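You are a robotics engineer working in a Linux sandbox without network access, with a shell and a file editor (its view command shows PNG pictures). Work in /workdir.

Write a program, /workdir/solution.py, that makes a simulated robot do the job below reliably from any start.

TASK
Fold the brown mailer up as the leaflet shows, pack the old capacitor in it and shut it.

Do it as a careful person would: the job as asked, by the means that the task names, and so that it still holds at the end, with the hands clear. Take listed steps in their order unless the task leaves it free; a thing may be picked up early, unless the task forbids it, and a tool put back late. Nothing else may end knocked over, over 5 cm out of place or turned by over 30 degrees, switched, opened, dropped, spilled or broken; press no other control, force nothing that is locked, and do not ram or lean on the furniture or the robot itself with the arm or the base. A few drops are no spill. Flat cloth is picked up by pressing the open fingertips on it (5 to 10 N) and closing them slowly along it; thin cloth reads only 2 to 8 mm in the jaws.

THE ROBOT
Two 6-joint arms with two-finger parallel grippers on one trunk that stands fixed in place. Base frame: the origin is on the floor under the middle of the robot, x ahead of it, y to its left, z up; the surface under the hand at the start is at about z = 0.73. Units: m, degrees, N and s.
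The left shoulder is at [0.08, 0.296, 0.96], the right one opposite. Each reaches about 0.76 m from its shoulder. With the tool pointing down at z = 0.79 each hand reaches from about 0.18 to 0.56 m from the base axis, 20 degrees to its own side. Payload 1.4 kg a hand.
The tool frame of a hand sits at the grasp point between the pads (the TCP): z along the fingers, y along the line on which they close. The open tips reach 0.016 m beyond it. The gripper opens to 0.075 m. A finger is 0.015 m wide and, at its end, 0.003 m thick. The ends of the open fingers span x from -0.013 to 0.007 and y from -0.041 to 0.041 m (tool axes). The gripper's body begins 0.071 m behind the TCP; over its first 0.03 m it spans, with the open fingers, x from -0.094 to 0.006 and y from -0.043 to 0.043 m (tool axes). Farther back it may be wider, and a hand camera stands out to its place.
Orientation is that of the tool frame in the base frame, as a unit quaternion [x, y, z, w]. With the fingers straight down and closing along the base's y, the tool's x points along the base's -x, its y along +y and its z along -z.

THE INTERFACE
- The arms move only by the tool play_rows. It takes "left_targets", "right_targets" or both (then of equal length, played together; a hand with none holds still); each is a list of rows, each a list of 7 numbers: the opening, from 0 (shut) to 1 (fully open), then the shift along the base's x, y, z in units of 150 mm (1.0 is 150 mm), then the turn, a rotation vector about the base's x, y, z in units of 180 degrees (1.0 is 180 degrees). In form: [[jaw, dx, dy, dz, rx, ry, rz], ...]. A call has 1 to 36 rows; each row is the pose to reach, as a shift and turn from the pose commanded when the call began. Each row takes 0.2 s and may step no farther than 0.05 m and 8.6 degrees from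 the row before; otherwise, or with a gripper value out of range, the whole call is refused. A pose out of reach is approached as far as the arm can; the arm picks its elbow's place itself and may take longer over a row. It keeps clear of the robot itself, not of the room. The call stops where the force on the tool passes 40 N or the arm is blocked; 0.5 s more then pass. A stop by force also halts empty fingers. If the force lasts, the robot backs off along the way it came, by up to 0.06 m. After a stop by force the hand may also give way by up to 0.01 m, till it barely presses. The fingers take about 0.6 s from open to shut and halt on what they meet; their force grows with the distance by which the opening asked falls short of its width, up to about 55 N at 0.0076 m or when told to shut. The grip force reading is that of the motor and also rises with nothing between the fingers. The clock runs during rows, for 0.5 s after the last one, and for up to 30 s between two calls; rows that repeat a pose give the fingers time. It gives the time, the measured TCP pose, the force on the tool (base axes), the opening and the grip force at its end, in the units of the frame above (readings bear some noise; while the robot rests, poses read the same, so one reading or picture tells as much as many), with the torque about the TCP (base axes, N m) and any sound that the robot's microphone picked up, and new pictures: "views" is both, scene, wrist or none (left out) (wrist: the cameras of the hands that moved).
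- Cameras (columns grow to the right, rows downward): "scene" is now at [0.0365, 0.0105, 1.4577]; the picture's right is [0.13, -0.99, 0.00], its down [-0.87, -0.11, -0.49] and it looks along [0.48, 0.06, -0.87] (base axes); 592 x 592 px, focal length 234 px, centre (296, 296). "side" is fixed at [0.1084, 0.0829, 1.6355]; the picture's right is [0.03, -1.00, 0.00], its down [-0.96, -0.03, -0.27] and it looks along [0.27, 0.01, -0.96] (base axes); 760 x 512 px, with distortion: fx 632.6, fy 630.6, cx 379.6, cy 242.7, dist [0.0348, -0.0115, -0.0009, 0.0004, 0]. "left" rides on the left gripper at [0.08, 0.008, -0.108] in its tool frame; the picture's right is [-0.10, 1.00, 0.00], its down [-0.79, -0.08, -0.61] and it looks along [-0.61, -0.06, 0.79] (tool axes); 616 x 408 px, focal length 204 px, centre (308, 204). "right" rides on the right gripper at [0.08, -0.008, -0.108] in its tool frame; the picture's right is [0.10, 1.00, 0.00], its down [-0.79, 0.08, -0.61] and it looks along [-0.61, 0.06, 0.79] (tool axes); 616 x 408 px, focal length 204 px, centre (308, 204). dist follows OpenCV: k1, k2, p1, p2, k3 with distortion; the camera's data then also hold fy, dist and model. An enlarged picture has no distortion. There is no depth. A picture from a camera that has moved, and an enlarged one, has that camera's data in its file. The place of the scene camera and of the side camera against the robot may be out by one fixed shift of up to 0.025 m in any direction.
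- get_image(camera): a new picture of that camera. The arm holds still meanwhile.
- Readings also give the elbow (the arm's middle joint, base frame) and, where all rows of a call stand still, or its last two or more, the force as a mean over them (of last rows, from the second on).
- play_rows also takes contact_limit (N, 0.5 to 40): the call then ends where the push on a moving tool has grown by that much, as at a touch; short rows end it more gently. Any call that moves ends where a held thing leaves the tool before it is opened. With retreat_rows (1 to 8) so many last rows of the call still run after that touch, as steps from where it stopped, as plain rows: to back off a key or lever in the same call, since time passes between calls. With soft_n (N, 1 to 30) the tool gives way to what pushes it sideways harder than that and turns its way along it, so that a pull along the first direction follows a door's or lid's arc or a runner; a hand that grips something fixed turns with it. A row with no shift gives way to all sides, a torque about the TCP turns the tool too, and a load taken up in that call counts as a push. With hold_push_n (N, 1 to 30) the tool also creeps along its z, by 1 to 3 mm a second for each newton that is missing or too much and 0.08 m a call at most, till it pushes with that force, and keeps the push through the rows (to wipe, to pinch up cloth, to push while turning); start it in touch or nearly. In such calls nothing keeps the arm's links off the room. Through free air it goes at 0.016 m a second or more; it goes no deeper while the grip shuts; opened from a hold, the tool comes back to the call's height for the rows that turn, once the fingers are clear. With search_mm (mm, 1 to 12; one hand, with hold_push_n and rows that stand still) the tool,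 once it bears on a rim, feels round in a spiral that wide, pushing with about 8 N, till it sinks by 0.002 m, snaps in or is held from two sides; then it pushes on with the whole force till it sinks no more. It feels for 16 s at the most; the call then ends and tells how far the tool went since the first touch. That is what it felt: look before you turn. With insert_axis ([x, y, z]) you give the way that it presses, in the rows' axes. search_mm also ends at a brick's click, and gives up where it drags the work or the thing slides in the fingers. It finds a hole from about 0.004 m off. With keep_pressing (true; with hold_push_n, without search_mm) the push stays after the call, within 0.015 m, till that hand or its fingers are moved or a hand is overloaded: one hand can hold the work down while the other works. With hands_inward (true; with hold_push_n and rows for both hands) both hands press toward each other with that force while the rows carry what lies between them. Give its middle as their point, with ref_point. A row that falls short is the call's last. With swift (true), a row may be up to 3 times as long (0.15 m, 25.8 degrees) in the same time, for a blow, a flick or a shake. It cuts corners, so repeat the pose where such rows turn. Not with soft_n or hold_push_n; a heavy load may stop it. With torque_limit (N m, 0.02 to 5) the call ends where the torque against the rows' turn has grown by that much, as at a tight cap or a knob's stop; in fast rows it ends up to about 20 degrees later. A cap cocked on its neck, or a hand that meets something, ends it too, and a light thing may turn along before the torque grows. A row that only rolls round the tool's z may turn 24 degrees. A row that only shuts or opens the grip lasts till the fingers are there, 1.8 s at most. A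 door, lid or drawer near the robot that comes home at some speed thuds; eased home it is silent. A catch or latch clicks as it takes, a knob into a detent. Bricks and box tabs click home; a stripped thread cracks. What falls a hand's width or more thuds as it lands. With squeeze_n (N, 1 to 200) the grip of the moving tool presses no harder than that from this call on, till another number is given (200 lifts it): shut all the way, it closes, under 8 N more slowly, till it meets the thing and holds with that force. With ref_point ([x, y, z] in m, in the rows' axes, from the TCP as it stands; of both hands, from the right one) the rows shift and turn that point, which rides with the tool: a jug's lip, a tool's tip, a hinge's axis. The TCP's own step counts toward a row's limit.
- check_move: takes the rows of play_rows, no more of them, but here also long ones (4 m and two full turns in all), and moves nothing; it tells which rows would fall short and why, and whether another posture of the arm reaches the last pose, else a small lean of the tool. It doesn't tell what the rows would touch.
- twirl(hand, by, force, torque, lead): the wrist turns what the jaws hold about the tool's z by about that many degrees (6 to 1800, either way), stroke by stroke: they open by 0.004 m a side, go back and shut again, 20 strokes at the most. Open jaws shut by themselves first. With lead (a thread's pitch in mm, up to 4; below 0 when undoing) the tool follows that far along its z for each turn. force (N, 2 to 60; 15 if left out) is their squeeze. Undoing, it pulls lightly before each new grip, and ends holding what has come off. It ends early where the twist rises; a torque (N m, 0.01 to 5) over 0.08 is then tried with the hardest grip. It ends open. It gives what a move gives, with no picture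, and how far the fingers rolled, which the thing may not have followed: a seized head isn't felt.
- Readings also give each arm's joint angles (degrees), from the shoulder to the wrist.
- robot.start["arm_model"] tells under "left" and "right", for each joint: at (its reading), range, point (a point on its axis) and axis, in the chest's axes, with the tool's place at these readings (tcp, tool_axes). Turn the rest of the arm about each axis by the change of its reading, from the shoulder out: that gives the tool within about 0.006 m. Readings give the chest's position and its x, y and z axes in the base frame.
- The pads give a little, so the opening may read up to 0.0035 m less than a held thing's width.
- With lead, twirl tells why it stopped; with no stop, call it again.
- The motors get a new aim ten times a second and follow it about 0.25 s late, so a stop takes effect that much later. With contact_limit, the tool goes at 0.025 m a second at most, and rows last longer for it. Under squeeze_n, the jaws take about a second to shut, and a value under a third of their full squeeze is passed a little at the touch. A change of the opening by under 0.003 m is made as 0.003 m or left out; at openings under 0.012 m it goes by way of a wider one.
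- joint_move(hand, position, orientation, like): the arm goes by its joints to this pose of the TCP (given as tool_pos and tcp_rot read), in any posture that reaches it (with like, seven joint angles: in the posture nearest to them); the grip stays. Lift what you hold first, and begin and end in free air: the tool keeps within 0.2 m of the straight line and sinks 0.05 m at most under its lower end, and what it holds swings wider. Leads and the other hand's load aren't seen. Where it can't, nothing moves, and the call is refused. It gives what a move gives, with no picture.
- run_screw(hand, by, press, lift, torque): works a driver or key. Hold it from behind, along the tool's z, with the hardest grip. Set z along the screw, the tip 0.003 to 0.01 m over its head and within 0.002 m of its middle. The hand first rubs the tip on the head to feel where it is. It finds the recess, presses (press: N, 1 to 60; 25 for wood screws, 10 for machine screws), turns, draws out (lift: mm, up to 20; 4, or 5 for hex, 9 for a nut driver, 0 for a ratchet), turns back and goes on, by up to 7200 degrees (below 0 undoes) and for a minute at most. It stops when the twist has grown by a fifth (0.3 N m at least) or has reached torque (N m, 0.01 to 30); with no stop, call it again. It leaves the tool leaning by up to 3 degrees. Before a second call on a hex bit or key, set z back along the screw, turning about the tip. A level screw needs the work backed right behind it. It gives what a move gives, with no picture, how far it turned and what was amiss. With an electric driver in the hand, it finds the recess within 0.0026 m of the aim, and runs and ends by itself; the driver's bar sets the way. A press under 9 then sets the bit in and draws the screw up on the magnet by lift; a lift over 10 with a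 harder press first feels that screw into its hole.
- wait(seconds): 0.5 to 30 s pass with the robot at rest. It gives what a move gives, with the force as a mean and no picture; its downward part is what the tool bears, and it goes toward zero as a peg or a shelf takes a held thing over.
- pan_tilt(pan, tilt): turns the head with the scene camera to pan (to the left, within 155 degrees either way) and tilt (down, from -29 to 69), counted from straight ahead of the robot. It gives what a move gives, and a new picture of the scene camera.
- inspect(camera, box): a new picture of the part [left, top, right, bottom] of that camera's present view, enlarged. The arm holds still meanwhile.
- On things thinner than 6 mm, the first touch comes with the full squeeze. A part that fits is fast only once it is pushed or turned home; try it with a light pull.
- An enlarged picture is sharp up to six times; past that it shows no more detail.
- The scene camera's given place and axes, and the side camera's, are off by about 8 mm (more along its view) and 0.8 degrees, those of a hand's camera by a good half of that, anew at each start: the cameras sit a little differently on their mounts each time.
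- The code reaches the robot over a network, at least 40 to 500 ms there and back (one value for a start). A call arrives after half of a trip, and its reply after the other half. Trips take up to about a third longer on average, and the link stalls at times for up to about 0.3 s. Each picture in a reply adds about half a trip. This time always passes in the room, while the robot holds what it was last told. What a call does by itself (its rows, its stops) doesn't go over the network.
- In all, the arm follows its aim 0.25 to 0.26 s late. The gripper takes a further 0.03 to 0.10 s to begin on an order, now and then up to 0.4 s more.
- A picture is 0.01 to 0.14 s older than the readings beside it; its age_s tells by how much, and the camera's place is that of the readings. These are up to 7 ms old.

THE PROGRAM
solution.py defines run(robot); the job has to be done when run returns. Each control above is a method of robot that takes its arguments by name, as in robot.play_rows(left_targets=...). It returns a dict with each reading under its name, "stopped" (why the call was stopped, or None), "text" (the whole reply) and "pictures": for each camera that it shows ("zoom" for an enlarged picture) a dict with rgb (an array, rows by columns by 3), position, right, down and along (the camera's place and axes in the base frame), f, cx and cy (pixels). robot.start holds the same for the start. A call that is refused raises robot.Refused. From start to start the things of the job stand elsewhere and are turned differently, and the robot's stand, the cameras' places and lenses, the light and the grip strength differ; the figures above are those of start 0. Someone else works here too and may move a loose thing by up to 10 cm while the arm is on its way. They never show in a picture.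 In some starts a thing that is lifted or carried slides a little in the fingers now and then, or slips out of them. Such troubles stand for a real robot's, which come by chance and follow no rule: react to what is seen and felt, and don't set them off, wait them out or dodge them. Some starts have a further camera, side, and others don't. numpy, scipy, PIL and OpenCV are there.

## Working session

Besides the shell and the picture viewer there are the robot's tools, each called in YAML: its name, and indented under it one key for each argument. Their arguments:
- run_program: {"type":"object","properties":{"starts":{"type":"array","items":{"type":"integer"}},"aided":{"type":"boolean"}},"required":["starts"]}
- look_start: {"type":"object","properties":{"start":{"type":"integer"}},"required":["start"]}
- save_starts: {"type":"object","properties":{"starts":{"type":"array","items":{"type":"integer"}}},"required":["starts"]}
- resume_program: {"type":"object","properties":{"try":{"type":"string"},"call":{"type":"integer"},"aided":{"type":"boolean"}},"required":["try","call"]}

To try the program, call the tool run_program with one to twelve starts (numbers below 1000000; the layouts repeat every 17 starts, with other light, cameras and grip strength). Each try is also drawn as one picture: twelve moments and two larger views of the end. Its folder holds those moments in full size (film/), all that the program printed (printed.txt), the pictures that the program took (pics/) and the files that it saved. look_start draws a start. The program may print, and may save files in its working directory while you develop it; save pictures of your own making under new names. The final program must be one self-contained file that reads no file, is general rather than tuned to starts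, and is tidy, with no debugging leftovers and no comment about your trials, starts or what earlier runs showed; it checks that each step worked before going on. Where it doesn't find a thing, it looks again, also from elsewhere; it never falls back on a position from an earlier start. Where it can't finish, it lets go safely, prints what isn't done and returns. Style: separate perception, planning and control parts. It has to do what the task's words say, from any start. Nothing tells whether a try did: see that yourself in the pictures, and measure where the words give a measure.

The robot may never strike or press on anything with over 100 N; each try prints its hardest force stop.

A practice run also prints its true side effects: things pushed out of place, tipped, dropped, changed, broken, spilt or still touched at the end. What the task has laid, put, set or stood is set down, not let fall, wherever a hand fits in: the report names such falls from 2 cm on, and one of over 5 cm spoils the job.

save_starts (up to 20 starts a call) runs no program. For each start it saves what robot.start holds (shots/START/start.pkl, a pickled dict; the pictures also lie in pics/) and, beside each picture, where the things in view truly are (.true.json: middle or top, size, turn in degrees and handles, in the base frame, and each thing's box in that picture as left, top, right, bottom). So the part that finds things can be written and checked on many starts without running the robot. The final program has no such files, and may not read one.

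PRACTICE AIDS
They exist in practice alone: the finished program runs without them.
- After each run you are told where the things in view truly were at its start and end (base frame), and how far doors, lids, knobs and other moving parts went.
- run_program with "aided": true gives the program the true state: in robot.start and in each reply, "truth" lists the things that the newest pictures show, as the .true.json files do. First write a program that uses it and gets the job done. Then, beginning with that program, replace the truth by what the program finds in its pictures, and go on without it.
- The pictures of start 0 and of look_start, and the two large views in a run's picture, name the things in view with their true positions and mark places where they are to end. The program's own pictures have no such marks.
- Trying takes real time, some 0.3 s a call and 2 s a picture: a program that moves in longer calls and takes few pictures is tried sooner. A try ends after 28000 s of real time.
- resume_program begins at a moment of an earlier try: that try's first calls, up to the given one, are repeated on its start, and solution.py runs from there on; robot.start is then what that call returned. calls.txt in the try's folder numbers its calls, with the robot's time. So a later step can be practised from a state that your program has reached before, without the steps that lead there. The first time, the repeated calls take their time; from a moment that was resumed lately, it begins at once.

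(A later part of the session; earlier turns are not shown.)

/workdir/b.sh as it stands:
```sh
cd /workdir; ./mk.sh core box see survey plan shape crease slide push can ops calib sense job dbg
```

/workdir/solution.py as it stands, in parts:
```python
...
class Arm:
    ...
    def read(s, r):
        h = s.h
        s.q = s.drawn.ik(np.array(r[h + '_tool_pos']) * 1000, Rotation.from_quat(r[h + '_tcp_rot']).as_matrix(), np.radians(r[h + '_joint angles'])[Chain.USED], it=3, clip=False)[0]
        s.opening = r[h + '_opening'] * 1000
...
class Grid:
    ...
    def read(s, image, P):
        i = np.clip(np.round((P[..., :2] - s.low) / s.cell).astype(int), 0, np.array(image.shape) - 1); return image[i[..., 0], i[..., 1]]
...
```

```bash
cd /workdir && ./b.sh && cat mk.sh && cat dev/dbg.py && cat dev/job.py && python3 -c "import ast;ast.parse(open('solution.py').read());print('ok')"
```

```text
#!/bin/bash
cd /workdir; for f in "$@"; do cat dev/$f.py; done > solution.py
import pickle, time, traceback
np.set_printoptions(precision=1, suppress=True, linewidth=200)
NAMES = {'front': 'front wall', 'back': 'back wall', 'lid': 'lid', 'tuck': 'tuck flap'}
for s_, n_ in ((1, 'right'), (-1, 'left')):
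    for a_, b_ in (('front ear', 'front ear'), ('back ear', 'back ear'), ('outer', 'outer wall'), ('top', 'wall top'), ('inner', 'inner wall'), ('wing', 'lid wing')): NAMES[a_, s_] = f'{n_} {b_}'
SHORT = {k: ''.join(w[0] for w in n.split()) for k, n in NAMES.items()}
class DBG: log = None; T = {}; fresh = {}; shown = {}; calls = 0; data = []; states = {}; t0 = time.time(); step = ''; B = None; map = Frame(); kept = []; fits = 0
def debug(*a):
    DBG.log = DBG.log or open('log.txt', 'w'); print(*a, file=DBG.log, flush=True)
def fmt(v, n=0): return ','.join(f'{round(float(x), n) + 0:.{n}f}' for x in v)
_note = Bot.note
def note(s, r):
    DBG.calls += 1
    if 'truth' in r: T = {t['name'].replace('brown mailer', '').strip(): t for t in r['truth']}; DBG.T.update(T); DBG.fresh.update(T); DBG.latest = T
    return _note(s, r)
Bot.note = note
def true_frame(T):
    P = [(0, 0)] * ('' in T); Q = [T['']['centre'][:2]] if '' in T else []
    for n, p in (('front wall', (0, -54)), ('back wall', (0, 54)), ('right outer wall', (93.3, 0)), ('left outer wall', (-93.3, 0))):
        if n in T: P.append(p); Q.append(T[n]['pivot'][:2])
    if len(P) < 3: t = DBG.T['']; return Frame(vec(*(np.array(t['centre'][:2]) * 1000), TABLE), t['yaw'])
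    P = np.array(P, float); Q = np.array(Q) * 1000; p, q = P - P.mean(0), Q - Q.mean(0)
    yaw = np.degrees(np.arctan2((p[:, 0] * q[:, 1] - p[:, 1] * q[:, 0]).sum(), (p * q).sum()))
    if '' in T: yaw = T['']['yaw'] + np.clip(wrap(yaw - T['']['yaw']), -.5, .5)
    return Frame(vec(*(Q.mean(0) - Rz(yaw)[:2, :2] @ P.mean(0)), TABLE), yaw)
def true_can():
    t = DBG.T['old capacitor']; f = Frame(vec(*(np.array(t['centre'][:2]) * 1000), t['foot_top_z'][0] * 1000), t['yaw']); return Frame(f.out((-6, 0, 0)), f.yaw)
def debug_keep(view, camera, pic): DBG.kept = DBG.kept[-5:] + [dict(camera=camera, pos=view.pos, axes=view.axes, f=pic['f'], cx=pic['cx'], cy=pic['cy'], png=cv2.imencode('.png', pic['rgb'])[1])]
def changes():
    now = {k: DBG.T[n]['now'] for k, n in NAMES.items() if n in DBG.T}; o = ' '.join(f'{SHORT[k]}={a:.0f}' for k, a in now.items() if abs(a - DBG.shown.get(k, 0)) > 1.5)
    DBG.shown.update({k: a for k, a in now.items() if abs(a - DBG.shown.get(k, 0)) > 1.5}); return o
def show(B, tag, h=None):
    o = tag
    if h:
        a = B.A[h]; p = B.tip(h, a.key.at); o += f' p {fmt(p)} e {fmt(p - B.f.into(a.key.p))} F {fmt(B.f.R.T @ a.force(a.key.at))}' + (f' w {a.opening:.0f}' if a.opening > .6 else '')
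    if DBG.T:
        o += ' | ' + changes(); t = DBG.T['']; d = B.f.into(DBG.map.out(np.array(t['centre']) * 1000)); dy = wrap(t['yaw'] + DBG.map.yaw - B.f.yaw)
        if norm(d[:2]) > 2.5 or abs(dy) > 1.5 or t['tilt'] > 1: o += f" box {fmt(d)} y{dy:.0f} t{t['tilt']}"
    debug(o + f" @{B.last['time_s']:.0f}")
def say(s, B, t):
    h = s.h; p = B.tip(h, s.at)
    debug(f'    {t}: w {B.A[h].opening:.1f} gf {B.last[h + "_grasp_force"]} lean {measured_lean(B, s):.1f} d {(p - s.e) @ s.flap.n:.1f}/{s.d:.0f} z {p[2]:.1f}', changes())
def debug_check(B, P):
    out = {}
    for name in P.stages:
        q, m, C = loaded(B.A[P.hand].reach, P.keys(name), B.f); hold = P.far if name in ('open', 'turn', 'press', 'out') and hasattr(P, 'far') else P.hold
        table, body = room_gap(B.room, C); v = [m.min(), table.min(), body.min() - 30]
        if hold: _, mh, H = loaded(B.A[P.other].reach, [hold, lifted(hold, 40, UP)], B.f); v += [mh.min(), arms_gap(C, H[:1]).min() - 30]
        if min(v) < 3: out[name] = fmt(v)
    if out: debug('  tight', out)
def debug_step(B, what): DBG.step = what; DBG.before = dict(B.angles), (B.f.t, B.f.yaw); debug(f'## {what} call {DBG.calls} @{B.last["time_s"]:.0f}')
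def plain(f): return f and (f.t, f.yaw)
def save_state(B):
    DBG.states[round(B.last['time_s'], 1)] = dict(errors={h: a.errors for h, a in B.A.items()}, head=B.head, room=B.room.__dict__, f=plain(B.f), can=plain(B.can), angles=dict(B.angles), packed=B.packed, scene=B.pics['scene'],
        A={h: (a.qc, a.goal, a.slip, dict(a.key.__dict__), a.jaw, a.adrift) for h, a in B.A.items()}, T=dict(DBG.T), map=plain(DBG.map))
    pickle.dump(dict(start=DBG.start, states=DBG.states), open('states.pkl', 'wb'))
_correct = Arm.correct
def correct(s, errors): s.errors = np.array(errors); _correct(s, errors)
Arm.correct = correct
def debug_begin(B): DBG.start = dict(B.r.start)
def debug_error(): debug(traceback.format_exc()[-1500:])
def report(text): debug('FAILED' if 'folded' not in text else '', text); print(text[:160])
def debug_end(B):
    debug(traceback.format_exc()[-1500:] if __import__('sys').exc_info()[0] else 'end'); print(f"t {B.last['time_s']:.0f} real {time.time() - DBG.t0:.0f}", dict(B.tries).values(), ' '.join(f'{SHORT[k]}={a:.0f}' for k, a in B.angles.items()))
def mapped(f): return Frame(DBG.map.out(f.t - (0, 0, 0)), f.yaw + DBG.map.yaw)
def debug_map(B):
    if DBG.T: t = true_frame(DBG.T); m = Frame(ZERO, wrap(B.f.yaw - t.yaw)); DBG.map = Frame(B.f.t - m.out(t.t), m.yaw); debug('gauge', fmt(B.f.t - t.t, 1), f'{m.yaw:.1f}')
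def log_fit(B, shape, views):
    fresh = DBG.fresh; truth = dict(f=plain(mapped(true_frame(fresh))), tilt=DBG.T['']['tilt'], angles={k: DBG.T[n]['now'] for k, n in NAMES.items() if n in fresh}, can=plain(mapped(true_can()))) if DBG.T else None
    with open('data.pkl', 'ab') as out:
        pickle.dump(dict(step=DBG.step, prior=DBG.prior, truth=truth, views=DBG.kept[-3:], time=B.last['time_s'], got=(plain(shape.frame), dict(shape.angles)),
            hands={h: (a.now().p, a.now().R, a.opening, arm_balls(a)[0]) for h, a in B.A.items()}), out)
    DBG.fit = f'#{DBG.fits} ag {shape.agreement(views):.2f}'; DBG.fits += 1
    if truth:
        f = Frame(*truth['f']); bad = [f'{SHORT[k]}={a:.0f}' for k, a in truth['angles'].items() if abs(a - shape.angles[k]) > (4 if k in ('front', 'back', 'lid', 'tuck') else 9)]
        if not is_near(f, shape.frame, 3, 1.2): bad.append(f'pos {fmt(f.into(shape.frame.t)[:2])} y{wrap(shape.frame.yaw - f.yaw):.1f}')
        if bad: DBG.fit += ' TRUE ' + ' '.join(bad)
    if shape.agreement(views) <= .45: debug('   poor fit', DBG.fit)
def log_sense(B):
    off = f' CAN OFF {fmt(B.can.t - mapped(true_can()).t)}' if DBG.T and norm((B.can.t - mapped(true_can()).t)[:2]) > 8 else ''
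    save_state(B); debug(f'   = {fmt(B.f.t[:2])} yaw {B.f.yaw:.1f} can {fmt(B.can.t[:2])} {B.can.yaw:.0f}', ' '.join(f'{SHORT[k]}={a:.0f}' for k, a in B.angles.items() if abs(a) > 3), f'call {DBG.calls}', DBG.fit + off)
def uncurled(B): return [flap for flap in INNER.values() if flap.angle(B.angles) < 12]
def curlable(B):
    """the flat side flaps that may be curled where the mailer lies"""
    def least(flap): return -3 if is_near(B.f, B.stations.curling[flap], 40, 15) else 1 if is_near(B.f, B.stations.walls, 28, 9) else 6
    return [flap for flap in uncurled(B) if best_stroke(B, flap, B.f, things=clutter(B))[0] >= least(flap)]
def route_of_mailer(B):
    """the stations that the mailer has yet to go to"""
    S = B.stations
    if B.angles['back'] > 80 or any(B.angles[ear] > 40 for ear in EARS): return [S.rest]
    now = curlable(B); curling = {S.curling[flap] for flap in uncurled(B) if flap not in now and best_stroke(B, flap, S.walls)[0] < 5}
    return sorted(curling, key=lambda f: -f.yaw) + [S.walls, S.rest]
def clear_the_way(B):
    """the step that takes the capacitor out of the way of the mailer and the right hand, if it is in it"""
    goals = route_of_mailer(B); first = [] if is_near(B.f, goals[0], 30, 10) else plan_slide(B, B.f, goals[0], ())[3] or []
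    frames = [B.f] + first + goals + [f for a, b in zip(goals, goals[1:]) for f in ways_between(a, b)[0][1]]; up = {**B.angles, 'front': 90, 'back': 90}; P = outline(B.angles)
    keys = [goals[-1].key(k) for k in raise_side(up, 1).keys('in')]
    if len(goals) > 1: keys += [goals[-2].key(k) for k in raise_back(B.angles, TILTS['back']).keys()[:8]]
    score, tilt, place = parking(B, np.vstack([f.out(P) for f in frames]), keys); debug('parking', round(score)); B.cleared = B.can if score < -8 or not tilt else place
    if tilt and score >= -8: return 'moving the capacitor aside', lambda: park(B, tilt, place)
def bring(B, goal):
    """the next step in sliding the mailer to a station"""
    score, flap, frames, _ = plan_slide(B, B.f, goal, () if B.packed else clutter(B)); debug('bring', goal.t[:2], goal.yaw, round(score)); need(flap, 'the mailer cannot be slid to where the hands reach it')
    if flap.angle(B.angles) < STEEP: return 'curling a flap', lambda: curl(B, flap)
    return 'sliding the mailer', lambda: slide(B, flap, frames)
def pushing(B, make, T=None, **kw): return lambda: perform(B, fitted(B, make, T, **kw) if T else make())
def wall_step(B):
    """the next step in raising the front and back walls"""
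    A = B.angles
    if A['back'] > 86: return None
    if not B.cleared or norm(B.cleared.t - B.can.t) > 20:
        if step := clear_the_way(B): return step
    for flap in curlable(B): return 'curling a flap', lambda: curl(B, flap)
    goal = route_of_mailer(B)[0]
    if (goal in B.stations.curling.values() or not is_near(B.f, goal, 28, 9)) and A['back'] < 40: return bring(B, goal)
    if A['front'] < 86 and A['back'] < 40: return 'raising the front wall', lambda: curl(B, FRONT, 140 if A['front'] < 66 else 155)
    if A['tuck'] < 15 and A['back'] < 20: return 'curling a flap', lambda: curl(B, TUCK)
    return 'raising the back wall', pushing(B, lambda T: raise_back(A, T), TILTS['back'])
EARS = [(kind, s) for s in (-1, 1) for kind in ('back ear', 'front ear')]
def side_step(B):
    """the next step in folding in the ears and rolling the sides over them"""
    A = B.angles; todo = [s for s in (1, -1) if not locked(A, s)]
    raised = any(A['outer', s] > 30 for s in todo)
    if not B.packed and not is_near(B.f, B.stations.rest, 30 if raised else 20, 9 if raised else 6): return bring(B, B.stations.rest)
    if not todo: return None
    for ear in EARS:
        if A[ear] < 72 and A['outer', ear[1]] < 30: return 'folding the ears', pushing(B, lambda T: fold_ear(A, ear, T), TILTS[ear[0]])
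    for wall in ('front', 'back'):
        if not 79 < A[wall] < 89 and len(todo) == 2 and B.tries['setting the walls upright'] < 3 + 2 * B.tries['rolling the sides']: return 'setting the walls upright', pushing(B, lambda: nudge(A, wall))
    s = todo[0]
    if A['outer', s] < 30 and INNER[s].angle(A) < 85: return 'raising the sides', pushing(B, lambda: raise_side(A, s))
    return 'rolling the sides', pushing(B, lambda: RollSide(A, s))
def pack_step(B):
    if B.packed: return None
    return side_step(B) or ('packing the capacitor', lambda: pack(B))
def lid_step(B):
    A = B.angles
    if A['lid'] > 88 or A['lid'] > 84 and B.tries['pressing the lid home']: return None
    if A['lid'] > 72: return 'pressing the lid home', pushing(B, lambda: press_lid(A))
    x, y, _ = B.f.into(B.can.t)
    for s in (-1, 1):
        if A['wing', s] < 80 and A['lid'] < 30: return 'folding the wings', pushing(B, lambda T: FoldWing(A, s, T), {**TILTS['wing'], 'hold': (s * x, y) + TILTS['wing']['hold'][2:]})
    if A['tuck'] < 48 and A['lid'] < 30: return 'folding the tuck flap', pushing(B, lambda T: fold_tuck(A, T), TILTS['fold tuck'], tip=48)
    return 'shutting the lid', pushing(B, lambda: shut_lid(A, TILTS['shut']))
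TRIES = {'curling a flap': 14, 'sliding the mailer': 10, 'raising the front wall': 8, 'folding the ears': 9, 'setting the walls upright': 15, 'rolling the sides': 6, 'folding the wings': 5}
def back_off(B):
    """let go of whatever the hands hold or press, and draw them back"""
    if B.held is not None:
        try: still_held(B); put_back(B)
        except Failed as why: report(f'The capacitor was not put back: {why}.'); B.held = None
    for h in sorted(HANDS, key=lambda h: h != B.busy):
        a = B.A[h]; key = a.now(); w = min(OPEN, a.opening + 14 * (a.opening > 1.5))
        if key.p[2] > TABLE + 200: continue
        for way in (UP - key.R[:, 2], UP, a.inward(key.p)):
            try: reach(B, h, *[free_key(key.p + d * way / norm(way), key.R, w) for d in (0, 1, 70)], step=12); break
            except Failed as why: report(f'The {h} hand takes another way out: {why}.')
        a.adrift = True
def insist(B, act):
    for attempts_left in (2, 1, 0):
        try: return act(B)
        except Failed as why: need(attempts_left, why); report(f'Looking again: {why}.'); back_off(B)
def work(B, phase):
    while step := phase(B):
        what, act = step; B.tries[what] += 1; need(B.tries[what] <= TRIES.get(what, 4), f'{what} has failed too often'); debug_step(B, what)
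        try: act()
        except Failed as why: report(f'Trouble in {what}: {why}.'); back_off(B)
        insist(B, sense)
PHASES = {'raising the front and back walls': wall_step, 'locking the sides': side_step, 'packing the capacitor': pack_step, 'shutting the mailer': lid_step}
def run(robot):
    B = Bot(robot); todo = list(PHASES); debug_begin(B)
    try:
        insist(B, calibrate); insist(B, sense)
        while todo: work(B, PHASES[todo[0]]); todo.pop(0)
        report('The mailer is folded, packed and shut.')
    except (Failed, ValueError) as why:
        debug_error(); report(f"Not done: {', '.join(todo)} ({why})."); back_off(B)
    finally: debug_end(B)
ok
```

run_program:
  starts: [102,103,104,106,107,108,110,111,112,113,116,117]
  aided: true

```text
start 102: the program ran to its end; ended at 312 s after 200 calls; force stops 0; side effects: none; picture: runs/081_start102/film.png
truly, at the start (base frame, m): brown mailer middle [0.35, 0.159, 0.731], turned -133.0 degrees; old capacitor middle [0.317, -0.072, 0.746], turned -130.0 degrees; brown mailer inside top [0.353, 0.156, 0.733], turned -133.0 degrees; brown mailer front wall middle [0.293, 0.213, 0.731], turned to 0.0 degrees (shut 90.0, open 0.0); brown mailer left front ear middle [0.371, 0.295, 0.731], turned to -0.0 degrees (shut 90.0, open 0.0); brown mailer left outer wall middle [0.432, 0.245, 0.731], turned to -0.0 degrees (shut 90.0, open 0.0); brown mailer left wall top middle [0.452, 0.266, 0.731], turned to 0.0 degrees (shut 90.0, open 0.0); brown mailer right front ear middle [0.215, 0.13, 0.731], turned to -0.0 degrees (shut 90.0, open 0.0); brown mailer back wall middle [0.408, 0.104, 0.731], turned to -0.0 degrees (shut 90.0, open 0.0); brown mailer left inner wall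 middle [0.471, 0.287, 0.731], turned to 0.0 degrees (shut 90.0, open 0.0); brown mailer right outer wall middle [0.268, 0.072, 0.731], turned to -0.0 degrees (shut 90.0, open 0.0); brown mailer left back ear middle [0.485, 0.187, 0.731], turned to 0.0 degrees (shut 90.0, open 0.0); brown mailer right wall top middle [0.248, 0.051, 0.731], turned to 0.0 degrees (shut 90.0, open 0.0); brown mailer right back ear middle [0.329, 0.023, 0.731], turned to 0.0 degrees (shut 90.0, open 0.0); brown mailer right inner wall middle [0.229, 0.031, 0.731], turned to 0.0 degrees (shut 90.0, open 0.0); brown mailer lid middle [0.464, 0.05, 0.731], turned to -0.0 degrees (shut 90.0, open 0.0)
truly, at the end (base frame, m): brown mailer middle [0.358, 0.088, 0.732], turned -154.0 degrees; old capacitor middle [0.272, -0.306, 0.746], turned -120.0 degrees; brown mailer inside top [0.359, 0.084, 0.733], turned -154.0 degrees; brown mailer left front ear middle [0.425, 0.208, 0.732], turned to 0.0 degrees (shut 90.0, open 0.0); brown mailer right lid wing middle [0.338, -0.099, 0.732], turned to 0.0 degrees (shut 90.0, open 0.0); brown mailer tuck flap middle [0.46, -0.12, 0.732], turned to 0.0 degrees (shut 90.0, open 0.0); brown mailer front wall middle [0.323, 0.159, 0.732], turned to 1.3 degrees (shut 90.0, open 0.0); brown mailer lid middle [0.428, -0.053, 0.732], turned to 0.1 degrees (shut 90.0, open 0.0); brown mailer left inner wall middle [0.507, 0.162, 0.753], turned to 50.9 degrees (shut 90.0, open 0.0); brown mailer right back ear middle [0.291, -0.032, 0.732], turned to 0.2 degrees (shut 90.0, open 0.0); brown mailer left outer wall middle [0.464, 0.141, 0.732], turned to 1.0 degrees (shut 90.0, open 0.0); brown mailer left wall top middle [0.49, 0.154, 0.733], turned to 1.4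 degrees (shut 90.0, open 0.0); brown mailer right front ear middle [0.221, 0.108, 0.732], turned to 0.0 degrees (shut 90.0, open 0.0); brown mailer back wall middle [0.393, 0.017, 0.731], turned to -0.0 degrees (shut 90.0, open 0.0); brown mailer left lid wing middle [0.518, -0.01, 0.732], turned to 0.1 degrees (shut 90.0, open 0.0); brown mailer right inner wall middle [0.202, 0.011, 0.742], turned to 24.4 degrees (shut 90.0, open 0.0)
truly, parts that move: brown mailer front wall turns from 90 (shut) to 0 (open) degrees: 0 at the start, 0 to 1.4 on the way, 1.3 at the end; brown mailer left front ear turns from 90 (shut) to 0 (open) degrees: -0 at the start, -0 to -0 on the way, 0 at the end; brown mailer left outer wall turns from 90 (shut) to 0 (open) degrees: -0 at the start, -0.3 to 1.1 on the way, 1 at the end; brown mailer left wall top turns from 90 (shut) to 0 (open) degrees: 0 at the start, 0 to 11.8 on the way, 1.4 at the end; brown mailer right front ear turns from 90 (shut) to 0 (open) degrees: -0 at the start, -0 to -0 on the way, 0 at the end; brown mailer back wall turns from 90 (shut) to 0 (open) degrees: -0 at the start, -0 to 0.6 on the way, -0 at the end; brown mailer left inner wall turns from 90 (shut) to 0 (open) degrees: 0 at the start, 0 to 102 on the way, 50.9 at the end; brown mailer right outer wall turns from 90 (shut) to 0 (open) degrees: -0 at the start, -0.1 to 0.2 on the way, 0.2 at the end
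Trouble in raising the front wall: the left hand cannot reach [382. 140. 733.].
Trouble in raising the front wall: no hand reaches a flap.
Trouble in raising the front wall: no hand reaches a flap.
Trouble in raising the front wall: no hand reaches a flap.
Trouble in raising the front wall: no hand reaches a flap.
Trouble in raising the front wall: no hand reaches a flap.
Trouble in raising the front wall: no hand reaches a flap.
Trouble in raising the front wall: no hand reaches a flap.
Not done: raising the front and back walls, locking the sides, packing the capacitor, shutting the mailer (raising the front wall has failed too often).
t 311 real 390 dict_values([1, 3, 2, 9]) fw=1 bw=-1 l=1 tf=-1 rfe=-1 rbe=-1 row=-1 rwt=-3 riw=30 rlw=-1 lfe=1 lbe=-1 low=1 lwt=-5 liw=58 llw=0

start 103: the program ran to its end; ended at 303 s after 153 calls; force stops 0; side effects: none; picture: runs/081_start103/film.png
truly, at the start (base frame, m): brown mailer middle [0.527, 0.273, 0.731], turned 144.0 degrees; old capacitor middle [0.43, -0.101, 0.746], turned -170.0 degrees; brown mailer inside top [0.525, 0.27, 0.733], turned 144.0 degrees; brown mailer right lid wing middle [0.353, 0.202, 0.731], turned to 0.0 degrees (shut 90.0, open 0.0); brown mailer right back ear middle [0.39, 0.275, 0.731], turned to 0.0 degrees (shut 90.0, open 0.0); brown mailer right inner wall middle [0.384, 0.375, 0.731], turned to 0.0 degrees (shut 90.0, open 0.0); brown mailer right wall top middle [0.407, 0.359, 0.731], turned to 0.0 degrees (shut 90.0, open 0.0); brown mailer right outer wall middle [0.431, 0.342, 0.731], turned to -0.0 degrees (shut 90.0, open 0.0); brown mailer lid middle [0.435, 0.145, 0.731], turned to -0.0 degrees (shut 90.0, open 0.0); brown mailer back wall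 middle [0.481, 0.208, 0.731], turned to -0.0 degrees (shut 90.0, open 0.0); brown mailer tuck flap middle [0.392, 0.085, 0.731], turned to -0.0 degrees (shut 90.0, open 0.0); brown mailer right front ear middle [0.481, 0.402, 0.731], turned to -0.0 degrees (shut 90.0, open 0.0); brown mailer left lid wing middle [0.516, 0.085, 0.731], turned to 0.0 degrees (shut 90.0, open 0.0); brown mailer front wall middle [0.573, 0.337, 0.731], turned to 0.0 degrees (shut 90.0, open 0.0); brown mailer left back ear middle [0.574, 0.143, 0.731], turned to 0.0 degrees (shut 90.0, open 0.0); brown mailer left outer wall middle [0.624, 0.203, 0.731], turned to -0.0 degrees (shut 90.0, open 0.0)
truly, at the end (base frame, m): brown mailer middle [0.527, 0.273, 0.731], turned 144.0 degrees; old capacitor middle [0.43, -0.101, 0.746], turned -170.0 degrees; brown mailer inside top [0.525, 0.27, 0.733], turned 144.0 degrees; brown mailer right inner wall middle [0.384, 0.375, 0.731], turned to 0.0 degrees (shut 90.0, open 0.0); brown mailer right wall top middle [0.407, 0.359, 0.731], turned to 0.0 degrees (shut 90.0, open 0.0); brown mailer right outer wall middle [0.431, 0.342, 0.731], turned to -0.0 degrees (shut 90.0, open 0.0); brown mailer right front ear middle [0.481, 0.402, 0.731], turned to -0.0 degrees (shut 90.0, open 0.0); brown mailer right back ear middle [0.39, 0.275, 0.731], turned to 0.0 degrees (shut 90.0, open 0.0); brown mailer right lid wing middle [0.353, 0.202, 0.731], turned to 0.0 degrees (shut 90.0, open 0.0); brown mailer front wall middle [0.573, 0.337, 0.731], turned to 0.0 degrees (shut 90.0, open 0.0); brown mailer back wall middle [0.481, 0.208, 0.731], turned to -0.0 degrees (shut 90.0, open 0.0)
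truly, parts that move: brown mailer right lid wing turns from 90 (shut) to 0 (open) degrees: 0 at the start, 0 to 0 on the way, 0 at the end; brown mailer right back ear turns from 90 (shut) to 0 (open) degrees: 0 at the start, 0 to 0 on the way, 0 at the end; brown mailer right inner wall turns from 90 (shut) to 0 (open) degrees: 0 at the start, 0 to 0 on the way, 0 at the end; brown mailer right wall top turns from 90 (shut) to 0 (open) degrees: 0 at the start, 0 to 0 on the way, 0 at the end; brown mailer right outer wall turns from 90 (shut) to 0 (open) degrees: -0 at the start, -0 to -0 on the way, -0 at the end; brown mailer lid turns from 90 (shut) to 0 (open) degrees: -0 at the start, -0 to -0 on the way, -0 at the end; brown mailer back wall turns from 90 (shut) to 0 (open) degrees: -0 at the start, -0 to -0 on the way, -0 at the end; brown mailer tuck flap turns from 90 (shut) to 0 (open) degrees: -0 at the start, -0 to -0 on the way, -0 at the end
Looking again: the right camera does not see the mailer.
Looking again: the right camera does not see the mailer.
Not done: raising the front and back walls, locking the sides, packing the capacitor, shutting the mailer (the right camera does not see the mailer).
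t 302 real 238 dict_values([]) fw=0 bw=0 l=0 tf=0 rfe=0 rbe=0 row=0 rwt=0 riw=0 rlw=0 lfe=0 lbe=0 low=0 lwt=0 liw=0 llw=0

start 104: the program ran to its end; ended at 1194 s after 625 calls; force stops 1, the hardest at 40 N; side effects: none; picture: runs/081_start104/film.png
truly, at the start (base frame, m): brown mailer middle [0.372, 0.198, 0.731], turned 178.0 degrees; old capacitor middle [0.529, -0.173, 0.746], turned -155.0 degrees; brown mailer inside top [0.372, 0.194, 0.733], turned 178.0 degrees; brown mailer front wall middle [0.374, 0.277, 0.731], turned to 0.0 degrees (shut 90.0, open 0.0); brown mailer right front ear middle [0.261, 0.279, 0.731], turned to -0.0 degrees (shut 90.0, open 0.0); brown mailer right outer wall middle [0.253, 0.201, 0.731], turned to -0.0 degrees (shut 90.0, open 0.0); brown mailer right wall top middle [0.224, 0.202, 0.731], turned to -0.0 degrees (shut 90.0, open 0.0); brown mailer right inner wall middle [0.196, 0.203, 0.731], turned to -0.0 degrees (shut 90.0, open 0.0); brown mailer left front ear middle [0.487, 0.273, 0.731], turned to -0.0 degrees (shut 90.0, open 0.0); brown mailer back wall middle [0.37, 0.118, 0.731], turned to -0.0 degrees (shut 90.0, open 0.0); brown mailer right back ear middle [0.257, 0.123, 0.731], turned to 0.0 degrees (shut 90.0, open 0.0); brown mailer left outer wall middle [0.491, 0.195, 0.731], turned to -0.0 degrees (shut 90.0, open 0.0); brown mailer left wall top middle [0.52, 0.194, 0.731], turned to 0.0 degrees (shut 90.0, open 0.0); brown mailer left back ear middle [0.483, 0.117, 0.731], turned to 0.0 degrees (shut 90.0, open 0.0); brown mailer left inner wall middle [0.548, 0.193, 0.731], turned to 0.0 degrees (shut 90.0, open 0.0); brown mailer lid middle [0.368, 0.041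, 0.731], turned to -0.0 degrees (shut 90.0, open 0.0)
truly, at the end (base frame, m): brown mailer middle [0.407, -0.018, 0.731], turned -86.0 degrees; old capacitor middle [0.416, -0.024, 0.749], turned -87.0 degrees; brown mailer inside top [0.411, -0.018, 0.733], turned -86.0 degrees; brown mailer left wall top middle [0.401, 0.072, 0.783], turned to 81.3 degrees (shut 90.0, open 0.0); brown mailer right wall top middle [0.413, -0.108, 0.783], turned to 84.1 degrees (shut 90.0, open 0.0); brown mailer left front ear middle [0.37, 0.07, 0.756], turned to 89.5 degrees (shut 90.0, open 0.0); brown mailer left outer wall middle [0.401, 0.075, 0.757], turned to 89.5 degrees (shut 90.0, open 0.0); brown mailer left inner wall middle [0.401, 0.068, 0.758], turned to 97.8 degrees (shut 90.0, open 0.0); brown mailer left lid wing middle [0.402, 0.064, 0.762], turned to 88.8 degrees (shut 90.0, open 0.0); brown mailer right front ear middle [0.382, -0.11, 0.756], turned to 89.5 degrees (shut 90.0, open 0.0); brown mailer right outer wall middle [0.414, -0.111, 0.757], turned to 89.5 degrees (shut 90.0, open 0.0); brown mailer left back ear middle [0.431, 0.074, 0.755], turned to 89.5 degrees (shut 90.0, open 0.0); brown mailer right lid wing middle [0.413, -0.1, 0.762], turned to 88.8 degrees (shut 90.0, open 0.0); brown mailer right inner wall middle [0.413, -0.104, 0.758], turned to 95.1 degrees (shut 90.0, open 0.0); brown mailer right back ear middle [0.443, -0.106, 0.755], turned to 89.5 degrees (shut 90.0, open 0.0); brown mailer lid middle [0.408, -0.018, 0.78], turned to 91.5 degrees (shut 90.0, open 0.0)
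truly, parts that move: brown mailer front wall turns from 90 (shut) to 0 (open) degrees: 0 at the start, 0 to 160.2 on the way, 89.2 at the end; brown mailer right front ear turns from 90 (shut) to 0 (open) degrees: -0 at the start, -65.1 to 163.3 on the way, 89.5 at the end; brown mailer right outer wall turns from 90 (shut) to 0 (open) degrees: -0 at the start, -0.1 to 90.7 on the way, 89.5 at the end; brown mailer right wall top turns from 90 (shut) to 0 (open) degrees: -0 at the start, -1 to 85.6 on the way, 84.1 at the end; brown mailer right inner wall turns from 90 (shut) to 0 (open) degrees: -0 at the start, -0.1 to 137.3 on the way, 95.1 at the end; brown mailer left front ear turns from 90 (shut) to 0 (open) degrees: -0 at the start, -65.1 to 160.6 on the way, 89.5 at the end; brown mailer back wall turns from 90 (shut) to 0 (open) degrees: -0 at the start, -0 to 151.8 on the way, 91.1 at the end; brown mailer right back ear turns from 90 (shut) to 0 (open) degrees: 0 at the start, -37.2 to 157.5 on the way, 89.5 at the end
Trouble in shutting the lid: stopped in row 5 (right hand): the force on the tool passed its limit at 40 N (the readings are from after the stop); the commanded
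The mailer is folded, packed and shut.
t 1193 real 1790 dict_values([1, 5, 5, 2, 1, 4, 2, 2, 2, 1, 2, 1, 1]) fw=88 bw=92 l=91 tf=100 rfe=90 rbe=90 row=90 rwt=90 riw=90 rlw=87 lfe=90 lbe=90 low=90 lwt=90 liw=90 llw=90

start 106: the program ran to its end; ended at 292 s after 198 calls; force stops 0; side effects: none; picture: runs/081_start106/film.png
truly, at the start (base frame, m): brown mailer middle [0.404, 0.347, 0.731], turned -131.0 degrees; old capacitor middle [0.528, 0.028, 0.746], turned -68.0 degrees; brown mailer inside top [0.407, 0.344, 0.733], turned -131.0 degrees; brown mailer front wall middle [0.344, 0.399, 0.731], turned to 0.0 degrees (shut 90.0, open 0.0); brown mailer left front ear middle [0.42, 0.484, 0.731], turned to -0.0 degrees (shut 90.0, open 0.0); brown mailer right front ear middle [0.27, 0.313, 0.731], turned to -0.0 degrees (shut 90.0, open 0.0); brown mailer left outer wall middle [0.482, 0.436, 0.731], turned to -0.0 degrees (shut 90.0, open 0.0); brown mailer left wall top middle [0.501, 0.458, 0.731], turned to 0.0 degrees (shut 90.0, open 0.0); brown mailer right outer wall middle [0.325, 0.258, 0.731], turned to -0.0 degrees (shut 90.0, open 0.0); brown mailer back wall middle [0.464, 0.294, 0.731], turned to -0.0 degrees (shut 90.0, open 0.0); brown mailer left inner wall middle [0.52, 0.479, 0.731], turned to 0.0 degrees (shut 90.0, open 0.0); brown mailer right wall top middle [0.306, 0.236, 0.731], turned to 0.0 degrees (shut 90.0, open 0.0); brown mailer left back ear middle [0.537, 0.381, 0.731], turned to 0.0 degrees (shut 90.0, open 0.0); brown mailer right back ear middle [0.388, 0.21, 0.731], turned to 0.0 degrees (shut 90.0, open 0.0); brown mailer right inner wall middle [0.287, 0.215, 0.731], turned to 0.0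 degrees (shut 90.0, open 0.0); brown mailer lid middle [0.522, 0.243, 0.731], turned to -0.0 degrees (shut 90.0, open 0.0)
truly, at the end (base frame, m): brown mailer middle [0.404, 0.346, 0.731], turned -131.0 degrees; old capacitor middle [0.538, 0.03, 0.746], turned -67.0 degrees; brown mailer inside top [0.407, 0.343, 0.733], turned -131.0 degrees; brown mailer left front ear middle [0.422, 0.481, 0.742], turned to 0.0 degrees (shut 90.0, open 0.0); brown mailer front wall middle [0.346, 0.396, 0.743], turned to 26.0 degrees (shut 90.0, open 0.0); brown mailer left outer wall middle [0.483, 0.435, 0.732], turned to 0.0 degrees (shut 90.0, open 0.0); brown mailer left wall top middle [0.502, 0.457, 0.732], turned to -0.0 degrees (shut 90.0, open 0.0); brown mailer left inner wall middle [0.52, 0.478, 0.732], turned to -0.0 degrees (shut 90.0, open 0.0); brown mailer right front ear middle [0.272, 0.311, 0.742], turned to 0.0 degrees (shut 90.0, open 0.0); brown mailer left back ear middle [0.538, 0.379, 0.732], turned to 0.0 degrees (shut 90.0, open 0.0); brown mailer right outer wall middle [0.326, 0.256, 0.732], turned to 0.1 degrees (shut 90.0, open 0.0)
truly, parts that move: brown mailer front wall turns from 90 (shut) to 0 (open) degrees: 0 at the start, 0 to 56.1 on the way, 26 at the end; brown mailer left front ear turns from 90 (shut) to 0 (open) degrees: -0 at the start, -0 to -0 on the way, 0 at the end; brown mailer right front ear turns from 90 (shut) to 0 (open) degrees: -0 at the start, -0 to -0 on the way, 0 at the end; brown mailer left outer wall turns from 90 (shut) to 0 (open) degrees: -0 at the start, -0 to 0.1 on the way, 0 at the end; brown mailer left wall top turns from 90 (shut) to 0 (open) degrees: 0 at the start, 0 to 0 on the way, -0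 at the end; brown mailer right outer wall turns from 90 (shut) to 0 (open) degrees: -0 at the start, -0 to 0.1 on the way, 0.1 at the end; brown mailer back wall turns from 90 (shut) to 0 (open) degrees: -0 at the start, -0 to -0 on the way, 0 at the end; brown mailer left inner wall turns from 90 (shut) to 0 (open) degrees: 0 at the start, 0 to 0 on the way, -0 at the end
Trouble in moving the capacitor aside: the capacitor slipped out of the jaws.
Trouble in curling a flap: the finger slipped off the flap.
Trouble in curling a flap: left hand out of reach, approached as far as the arm can: row 17 (row 17: the arm would meet the robot's body; short by 0.007 m and 2
Trouble in curling a flap: left hand out of reach, approached as far as the arm can: row 17 (row 17: the arm would meet the robot's body; short by 0.008 m and 2
Trouble in curling a flap: no hand reaches a flap.
Trouble in curling a flap: no hand reaches a flap.
Trouble in curling a flap: no hand reaches a flap.
Trouble in curling a flap: no hand reaches a flap.
Trouble in curling a flap: no hand reaches a flap.
Trouble in curling a flap: no hand reaches a flap.
Trouble in curling a flap: no hand reaches a flap.
Trouble in curling a flap: no hand reaches a flap.
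Trouble in curling a flap: no hand reaches a flap.
Trouble in curling a flap: no hand reaches a flap.
Not done: raising the front and back walls, locking the sides, packing the capacitor, shutting the mailer (curling a flap has failed too often).
t 291 real 319 dict_values([1, 15]) fw=25 bw=-1 l=1 tf=-1 rfe=-0 rbe=-1 row=-1 rwt=-2 riw=4 rlw=-0 lfe=-0 lbe=-0 low=0 lwt=-0 liw=-1 llw=1

start 107: the program ran to its end; ended at 1167 s after 610 calls; force stops 0; side effects: none; picture: runs/081_start107/film.png
truly, at the start (base frame, m): brown mailer middle [0.504, 0.256, 0.731], turned -103.0 degrees; old capacitor middle [0.443, 0.006, 0.746], turned -22.0 degrees; brown mailer inside top [0.508, 0.255, 0.733], turned -103.0 degrees; brown mailer front wall middle [0.426, 0.273, 0.731], turned to 0.0 degrees (shut 90.0, open 0.0); brown mailer right front ear middle [0.402, 0.163, 0.731], turned to -0.0 degrees (shut 90.0, open 0.0); brown mailer left front ear middle [0.453, 0.384, 0.731], turned to -0.0 degrees (shut 90.0, open 0.0); brown mailer right outer wall middle [0.477, 0.14, 0.731], turned to -0.0 degrees (shut 90.0, open 0.0); brown mailer right wall top middle [0.471, 0.112, 0.731], turned to 0.0 degrees (shut 90.0, open 0.0); brown mailer left outer wall middle [0.53, 0.372, 0.731], turned to -0.0 degrees (shut 90.0, open 0.0); brown mailer right inner wall middle [0.465, 0.084, 0.731], turned to 0.0 degrees (shut 90.0, open 0.0); brown mailer left wall top middle [0.536, 0.4, 0.731], turned to 0.0 degrees (shut 90.0, open 0.0); brown mailer left inner wall middle [0.543, 0.428, 0.731], turned to 0.0 degrees (shut 90.0, open 0.0); brown mailer back wall middle [0.581, 0.238, 0.731], turned to -0.0 degrees (shut 90.0, open 0.0); brown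 mailer right back ear middle [0.555, 0.128, 0.731], turned to 0.0 degrees (shut 90.0, open 0.0); brown mailer left back ear middle [0.605, 0.349, 0.731], turned to 0.0 degrees (shut 90.0, open 0.0); brown mailer lid middle [0.657, 0.221, 0.731], turned to -0.0 degrees (shut 90.0, open 0.0)
truly, at the end (base frame, m): brown mailer middle [0.411, -0.001, 0.731], turned -88.0 degrees; old capacitor middle [0.415, 0.007, 0.749], turned 92.0 degrees; brown mailer inside top [0.415, -0.001, 0.733], turned -88.0 degrees; brown mailer right wall top middle [0.414, -0.091, 0.782], turned to 92.3 degrees (shut 90.0, open 0.0); brown mailer left wall top middle [0.408, 0.089, 0.783], turned to 78.9 degrees (shut 90.0, open 0.0); brown mailer right front ear middle [0.383, -0.092, 0.756], turned to 89.5 degrees (shut 90.0, open 0.0); brown mailer right outer wall middle [0.414, -0.094, 0.757], turned to 89.5 degrees (shut 90.0, open 0.0); brown mailer right lid wing middle [0.414, -0.082, 0.762], turned to 93.7 degrees (shut 90.0, open 0.0); brown mailer right inner wall middle [0.414, -0.087, 0.757], turned to 86.9 degrees (shut 90.0, open 0.0); brown mailer left front ear middle [0.377, 0.088, 0.756], turned to 89.5 degrees (shut 90.0, open 0.0); brown mailer left outer wall middle [0.408, 0.093, 0.757], turned to 89.6 degrees (shut 90.0, open 0.0); brown mailer right back ear middle [0.444, -0.09, 0.755], turned to 89.5 degrees (shut 90.0, open 0.0); brown mailer left inner wall middle [0.408, 0.086, 0.759], turned to 100.1 degrees (shut 90.0, open 0.0); brown mailer left lid wing middle [0.409, 0.081, 0.762], turned to 88.8 degrees (shut 90.0, open 0.0); brown mailer left back ear middle [0.438, 0.09, 0.755], turned to 89.5 degrees (shut 90.0, open 0.0); brown mailer lid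 middle [0.412, -0.001, 0.78], turned to 91.5 degrees (shut 90.0, open 0.0)
truly, parts that move: brown mailer front wall turns from 90 (shut) to 0 (open) degrees: 0 at the start, 0 to 161.1 on the way, 89.3 at the end; brown mailer right front ear turns from 90 (shut) to 0 (open) degrees: -0 at the start, -78.1 to 163.7 on the way, 89.5 at the end; brown mailer left front ear turns from 90 (shut) to 0 (open) degrees: -0 at the start, -78.1 to 161.9 on the way, 89.5 at the end; brown mailer right outer wall turns from 90 (shut) to 0 (open) degrees: -0 at the start, -0.1 to 90.7 on the way, 89.5 at the end; brown mailer right wall top turns from 90 (shut) to 0 (open) degrees: 0 at the start, -1.5 to 93.8 on the way, 92.3 at the end; brown mailer left outer wall turns from 90 (shut) to 0 (open) degrees: -0 at the start, -0.1 to 90.7 on the way, 89.6 at the end; brown mailer right inner wall turns from 90 (shut) to 0 (open) degrees: 0 at the start, 0 to 133.3 on the way, 86.9 at the end; brown mailer left wall top turns from 90 (shut) to 0 (open) degrees: 0 at the start, -1.6 to 80.4 on the way, 78.9 at the end
The mailer is folded, packed and shut.
t 1166 real 1694 dict_values([1, 4, 4, 4, 1, 4, 1, 2, 2, 1, 2, 1, 1]) fw=88 bw=92 l=92 tf=102 rfe=90 rbe=90 row=90 rwt=90 riw=90 rlw=95 lfe=90 lbe=90 low=90 lwt=90 liw=90 llw=89

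start 108: the program ran to its end; ended at 1201 s after 591 calls; force stops 0; side effects: none; picture: runs/081_start108/film.png
truly, at the start (base frame, m): brown mailer middle [0.433, 0.17, 0.731], turned -62.0 degrees; old capacitor middle [0.556, -0.156, 0.746], turned -155.0 degrees; brown mailer inside top [0.437, 0.172, 0.733], turned -62.0 degrees; brown mailer left wall top middle [0.363, 0.3, 0.731], turned to 0.0 degrees (shut 90.0, open 0.0); brown mailer left outer wall middle [0.377, 0.275, 0.731], turned to -0.0 degrees (shut 90.0, open 0.0); brown mailer left front ear middle [0.311, 0.233, 0.731], turned to -0.0 degrees (shut 90.0, open 0.0); brown mailer left inner wall middle [0.35, 0.325, 0.731], turned to 0.0 degrees (shut 90.0, open 0.0); brown mailer left back ear middle [0.448, 0.307, 0.731], turned to 0.0 degrees (shut 90.0, open 0.0); brown mailer front wall middle [0.364, 0.132, 0.731], turned to 0.0 degrees (shut 90.0, open 0.0); brown mailer back wall middle [0.503, 0.208, 0.731], turned to -0.0 degrees (shut 90.0, open 0.0); brown mailer left lid wing middle [0.525, 0.334, 0.731], turned to 0.0 degrees (shut 90.0, open 0.0); brown mailer lid middle [0.572, 0.245, 0.731], turned to -0.0 degrees (shut 90.0, open 0.0); brown mailer right front ear middle [0.418, 0.033, 0.731], turned to -0.0 degrees (shut 90.0, open 0.0); brown mailer right outer wall middle [0.49, 0.065, 0.731], turned to -0.0 degrees (shut 90.0, open 0.0); brown mailer right back ear middle [0.556, 0.107, 0.731], turned to 0.0 degrees (shut 90.0, open 0.0); brown mailer right wall top middle [0.504, 0.04, 0.731], turned to 0.0 degrees (shut 90.0, open 0.0)
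truly, at the end (base frame, m): brown mailer middle [0.413, -0.002, 0.731], turned -87.0 degrees; old capacitor middle [0.406, -0.019, 0.749], turned -90.0 degrees; brown mailer inside top [0.417, -0.002, 0.733], turned -87.0 degrees; brown mailer right wall top middle [0.417, -0.092, 0.783], turned to 83.1 degrees (shut 90.0, open 0.0); brown mailer left wall top middle [0.409, 0.088, 0.783], turned to 79.5 degrees (shut 90.0, open 0.0); brown mailer right front ear middle [0.386, -0.093, 0.756], turned to 89.5 degrees (shut 90.0, open 0.0); brown mailer right outer wall middle [0.417, -0.095, 0.757], turned to 89.5 degrees (shut 90.0, open 0.0); brown mailer left outer wall middle [0.409, 0.091, 0.757], turned to 89.5 degrees (shut 90.0, open 0.0); brown mailer right inner wall middle [0.417, -0.088, 0.758], turned to 96.0 degrees (shut 90.0, open 0.0); brown mailer right lid wing middle [0.417, -0.084, 0.762], turned to 88.8 degrees (shut 90.0, open 0.0); brown mailer left front ear middle [0.378, 0.087, 0.756], turned to 89.5 degrees (shut 90.0, open 0.0); brown mailer left inner wall middle [0.409, 0.084, 0.759], turned to 99.5 degrees (shut 90.0, open 0.0); brown mailer left lid wing middle [0.409, 0.08, 0.762], turned to 88.8 degrees (shut 90.0, open 0.0); brown mailer left back ear middle [0.439, 0.089, 0.755], turned to 89.5 degrees (shut 90.0, open 0.0); brown mailer right back ear middle [0.447, -0.091, 0.755], turned to 89.5 degrees (shut 90.0, open 0.0); brown mailer lid middle [0.414, -0.002, 0.78], turned to 91.5 degrees (shut 90.0, open 0.0)
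truly, parts that move: brown mailer left wall top turns from 90 (shut) to 0 (open) degrees: 0 at the start, -0.8 to 81 on the way, 79.5 at the end; brown mailer left outer wall turns from 90 (shut) to 0 (open) degrees: -0 at the start, -0.1 to 90.7 on the way, 89.5 at the end; brown mailer left front ear turns from 90 (shut) to 0 (open) degrees: -0 at the start, -78.9 to 160 on the way, 89.5 at the end; brown mailer left inner wall turns from 90 (shut) to 0 (open) degrees: 0 at the start, -0.1 to 138.6 on the way, 99.5 at the end; brown mailer left back ear turns from 90 (shut) to 0 (open) degrees: 0 at the start, -60.9 to 154 on the way, 89.5 at the end; brown mailer front wall turns from 90 (shut) to 0 (open) degrees: 0 at the start, 0 to 161.4 on the way, 89.3 at the end; brown mailer back wall turns from 90 (shut) to 0 (open) degrees: -0 at the start, -0 to 158.7 on the way, 91.1 at the end; brown mailer left lid wing turns from 90 (shut) to 0 (open) degrees: 0 at the start, -0.4 to 165.1 on the way, 88.8 at the end
Trouble in curling a flap: left hand out of reach, approached as far as the arm can: row 17 (row 17: the arm would meet the robot's body; short by 0.003 m and 1
The mailer is folded, packed and shut.
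t 1199 real 1726 dict_values([1, 6, 3, 2, 1, 4, 1, 2, 2, 1, 2, 1, 1]) fw=88 bw=92 l=91 tf=110 rfe=90 rbe=90 row=89 rwt=90 riw=90 rlw=87 lfe=90 lbe=90 low=90 lwt=90 liw=90 llw=89

start 110: the program ran to its end; ended at 1082 s after 577 calls; force stops 0; side effects: none; picture: runs/081_start110/film.png
truly, at the start (base frame, m): brown mailer middle [0.457, 0.095, 0.731], turned -52.0 degrees; old capacitor middle [0.424, -0.223, 0.746], turned -31.0 degrees; brown mailer inside top [0.46, 0.097, 0.733], turned -52.0 degrees; brown mailer left front ear middle [0.325, 0.136, 0.731], turned to -0.0 degrees (shut 90.0, open 0.0); brown mailer left inner wall middle [0.348, 0.234, 0.731], turned to 0.0 degrees (shut 90.0, open 0.0); brown mailer left wall top middle [0.366, 0.211, 0.731], turned to 0.0 degrees (shut 90.0, open 0.0); brown mailer left outer wall middle [0.383, 0.189, 0.731], turned to -0.0 degrees (shut 90.0, open 0.0); brown mailer front wall middle [0.394, 0.046, 0.731], turned to 0.0 degrees (shut 90.0, open 0.0); brown mailer left back ear middle [0.449, 0.232, 0.731], turned to 0.0 degrees (shut 90.0, open 0.0); brown mailer back wall middle [0.519, 0.144, 0.731], turned to -0.0 degrees (shut 90.0, open 0.0); brown mailer left lid wing middle [0.52, 0.271, 0.731], turned to 0.0 degrees (shut 90.0, open 0.0); brown mailer right front ear middle [0.465, -0.043, 0.731], turned to -0.0 degrees (shut 90.0, open 0.0); brown mailer lid middle [0.581, 0.192, 0.731], turned to -0.0 degrees (shut 90.0, open 0.0); brown mailer right outer wall middle [0.53, 0.001, 0.731], turned to -0.0 degrees (shut 90.0, open 0.0); brown mailer right back ear middle [0.588, 0.053, 0.731], turned to 0.0 degrees (shut 90.0, open 0.0); brown mailer right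 wall top middle [0.548, -0.022, 0.731], turned to 0.0 degrees (shut 90.0, open 0.0)
truly, at the end (base frame, m): brown mailer middle [0.401, -0.006, 0.731], turned -98.0 degrees; old capacitor middle [0.399, 0.001, 0.749], turned 89.0 degrees; brown mailer inside top [0.405, -0.006, 0.733], turned -98.0 degrees; brown mailer right wall top middle [0.388, -0.095, 0.783], turned to 87.0 degrees (shut 90.0, open 0.0); brown mailer right outer wall middle [0.388, -0.098, 0.757], turned to 89.4 degrees (shut 90.0, open 0.0); brown mailer right lid wing middle [0.39, -0.087, 0.762], turned to 88.8 degrees (shut 90.0, open 0.0); brown mailer right inner wall middle [0.389, -0.091, 0.758], turned to 92.2 degrees (shut 90.0, open 0.0); brown mailer right front ear middle [0.358, -0.091, 0.756], turned to 89.5 degrees (shut 90.0, open 0.0); brown mailer right back ear middle [0.418, -0.099, 0.755], turned to 89.5 degrees (shut 90.0, open 0.0); brown mailer left wall top middle [0.413, 0.084, 0.783], turned to 81.8 degrees (shut 90.0, open 0.0); brown mailer left front ear middle [0.382, 0.088, 0.756], turned to 89.5 degrees (shut 90.0, open 0.0); brown mailer left outer wall middle [0.413, 0.087, 0.757], turned to 89.5 degrees (shut 90.0, open 0.0); brown mailer left inner wall middle [0.412, 0.08, 0.758], turned to 97.3 degrees (shut 90.0, open 0.0); brown mailer left lid wing middle [0.412, 0.074, 0.762], turned to 94.7 degrees (shut 90.0, open 0.0); brown mailer lid middle [0.401, -0.006, 0.78], turned to 91.5 degrees (shut 90.0, open 0.0); brown mailer left back ear middle [0.443, 0.08, 0.755], turned to 89.5 degrees (shut 90.0, open 0.0)
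truly, parts that move: brown mailer left front ear turns from 90 (shut) to 0 (open) degrees: -0 at the start, -78.4 to 160.4 on the way, 89.5 at the end; brown mailer left inner wall turns from 90 (shut) to 0 (open) degrees: 0 at the start, -0.1 to 135.8 on the way, 97.3 at the end; brown mailer left wall top turns from 90 (shut) to 0 (open) degrees: 0 at the start, -1.1 to 83.1 on the way, 81.8 at the end; brown mailer left outer wall turns from 90 (shut) to 0 (open) degrees: -0 at the start, -0.1 to 90.7 on the way, 89.5 at the end; brown mailer front wall turns from 90 (shut) to 0 (open) degrees: 0 at the start, 0 to 163 on the way, 89.3 at the end; brown mailer left back ear turns from 90 (shut) to 0 (open) degrees: 0 at the start, -39 to 152.9 on the way, 89.5 at the end; brown mailer back wall turns from 90 (shut) to 0 (open) degrees: -0 at the start, -0 to 152.3 on the way, 91.1 at the end; brown mailer left lid wing turns from 90 (shut) to 0 (open) degrees: 0 at the start, -0.7 to 166.4 on the way, 94.7 at the end
The mailer is folded, packed and shut.
t 1082 real 1592 dict_values([1, 5, 3, 2, 1, 4, 1, 2, 2, 1, 2, 1, 1]) fw=89 bw=91 l=92 tf=110 rfe=90 rbe=90 row=90 rwt=90 riw=90 rlw=87 lfe=90 lbe=90 low=89 lwt=90 liw=90 llw=95

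start 111: the program ran to its end; ended at 1089 s after 589 calls; force stops 0; side effects: none; picture: runs/081_start111/film.png
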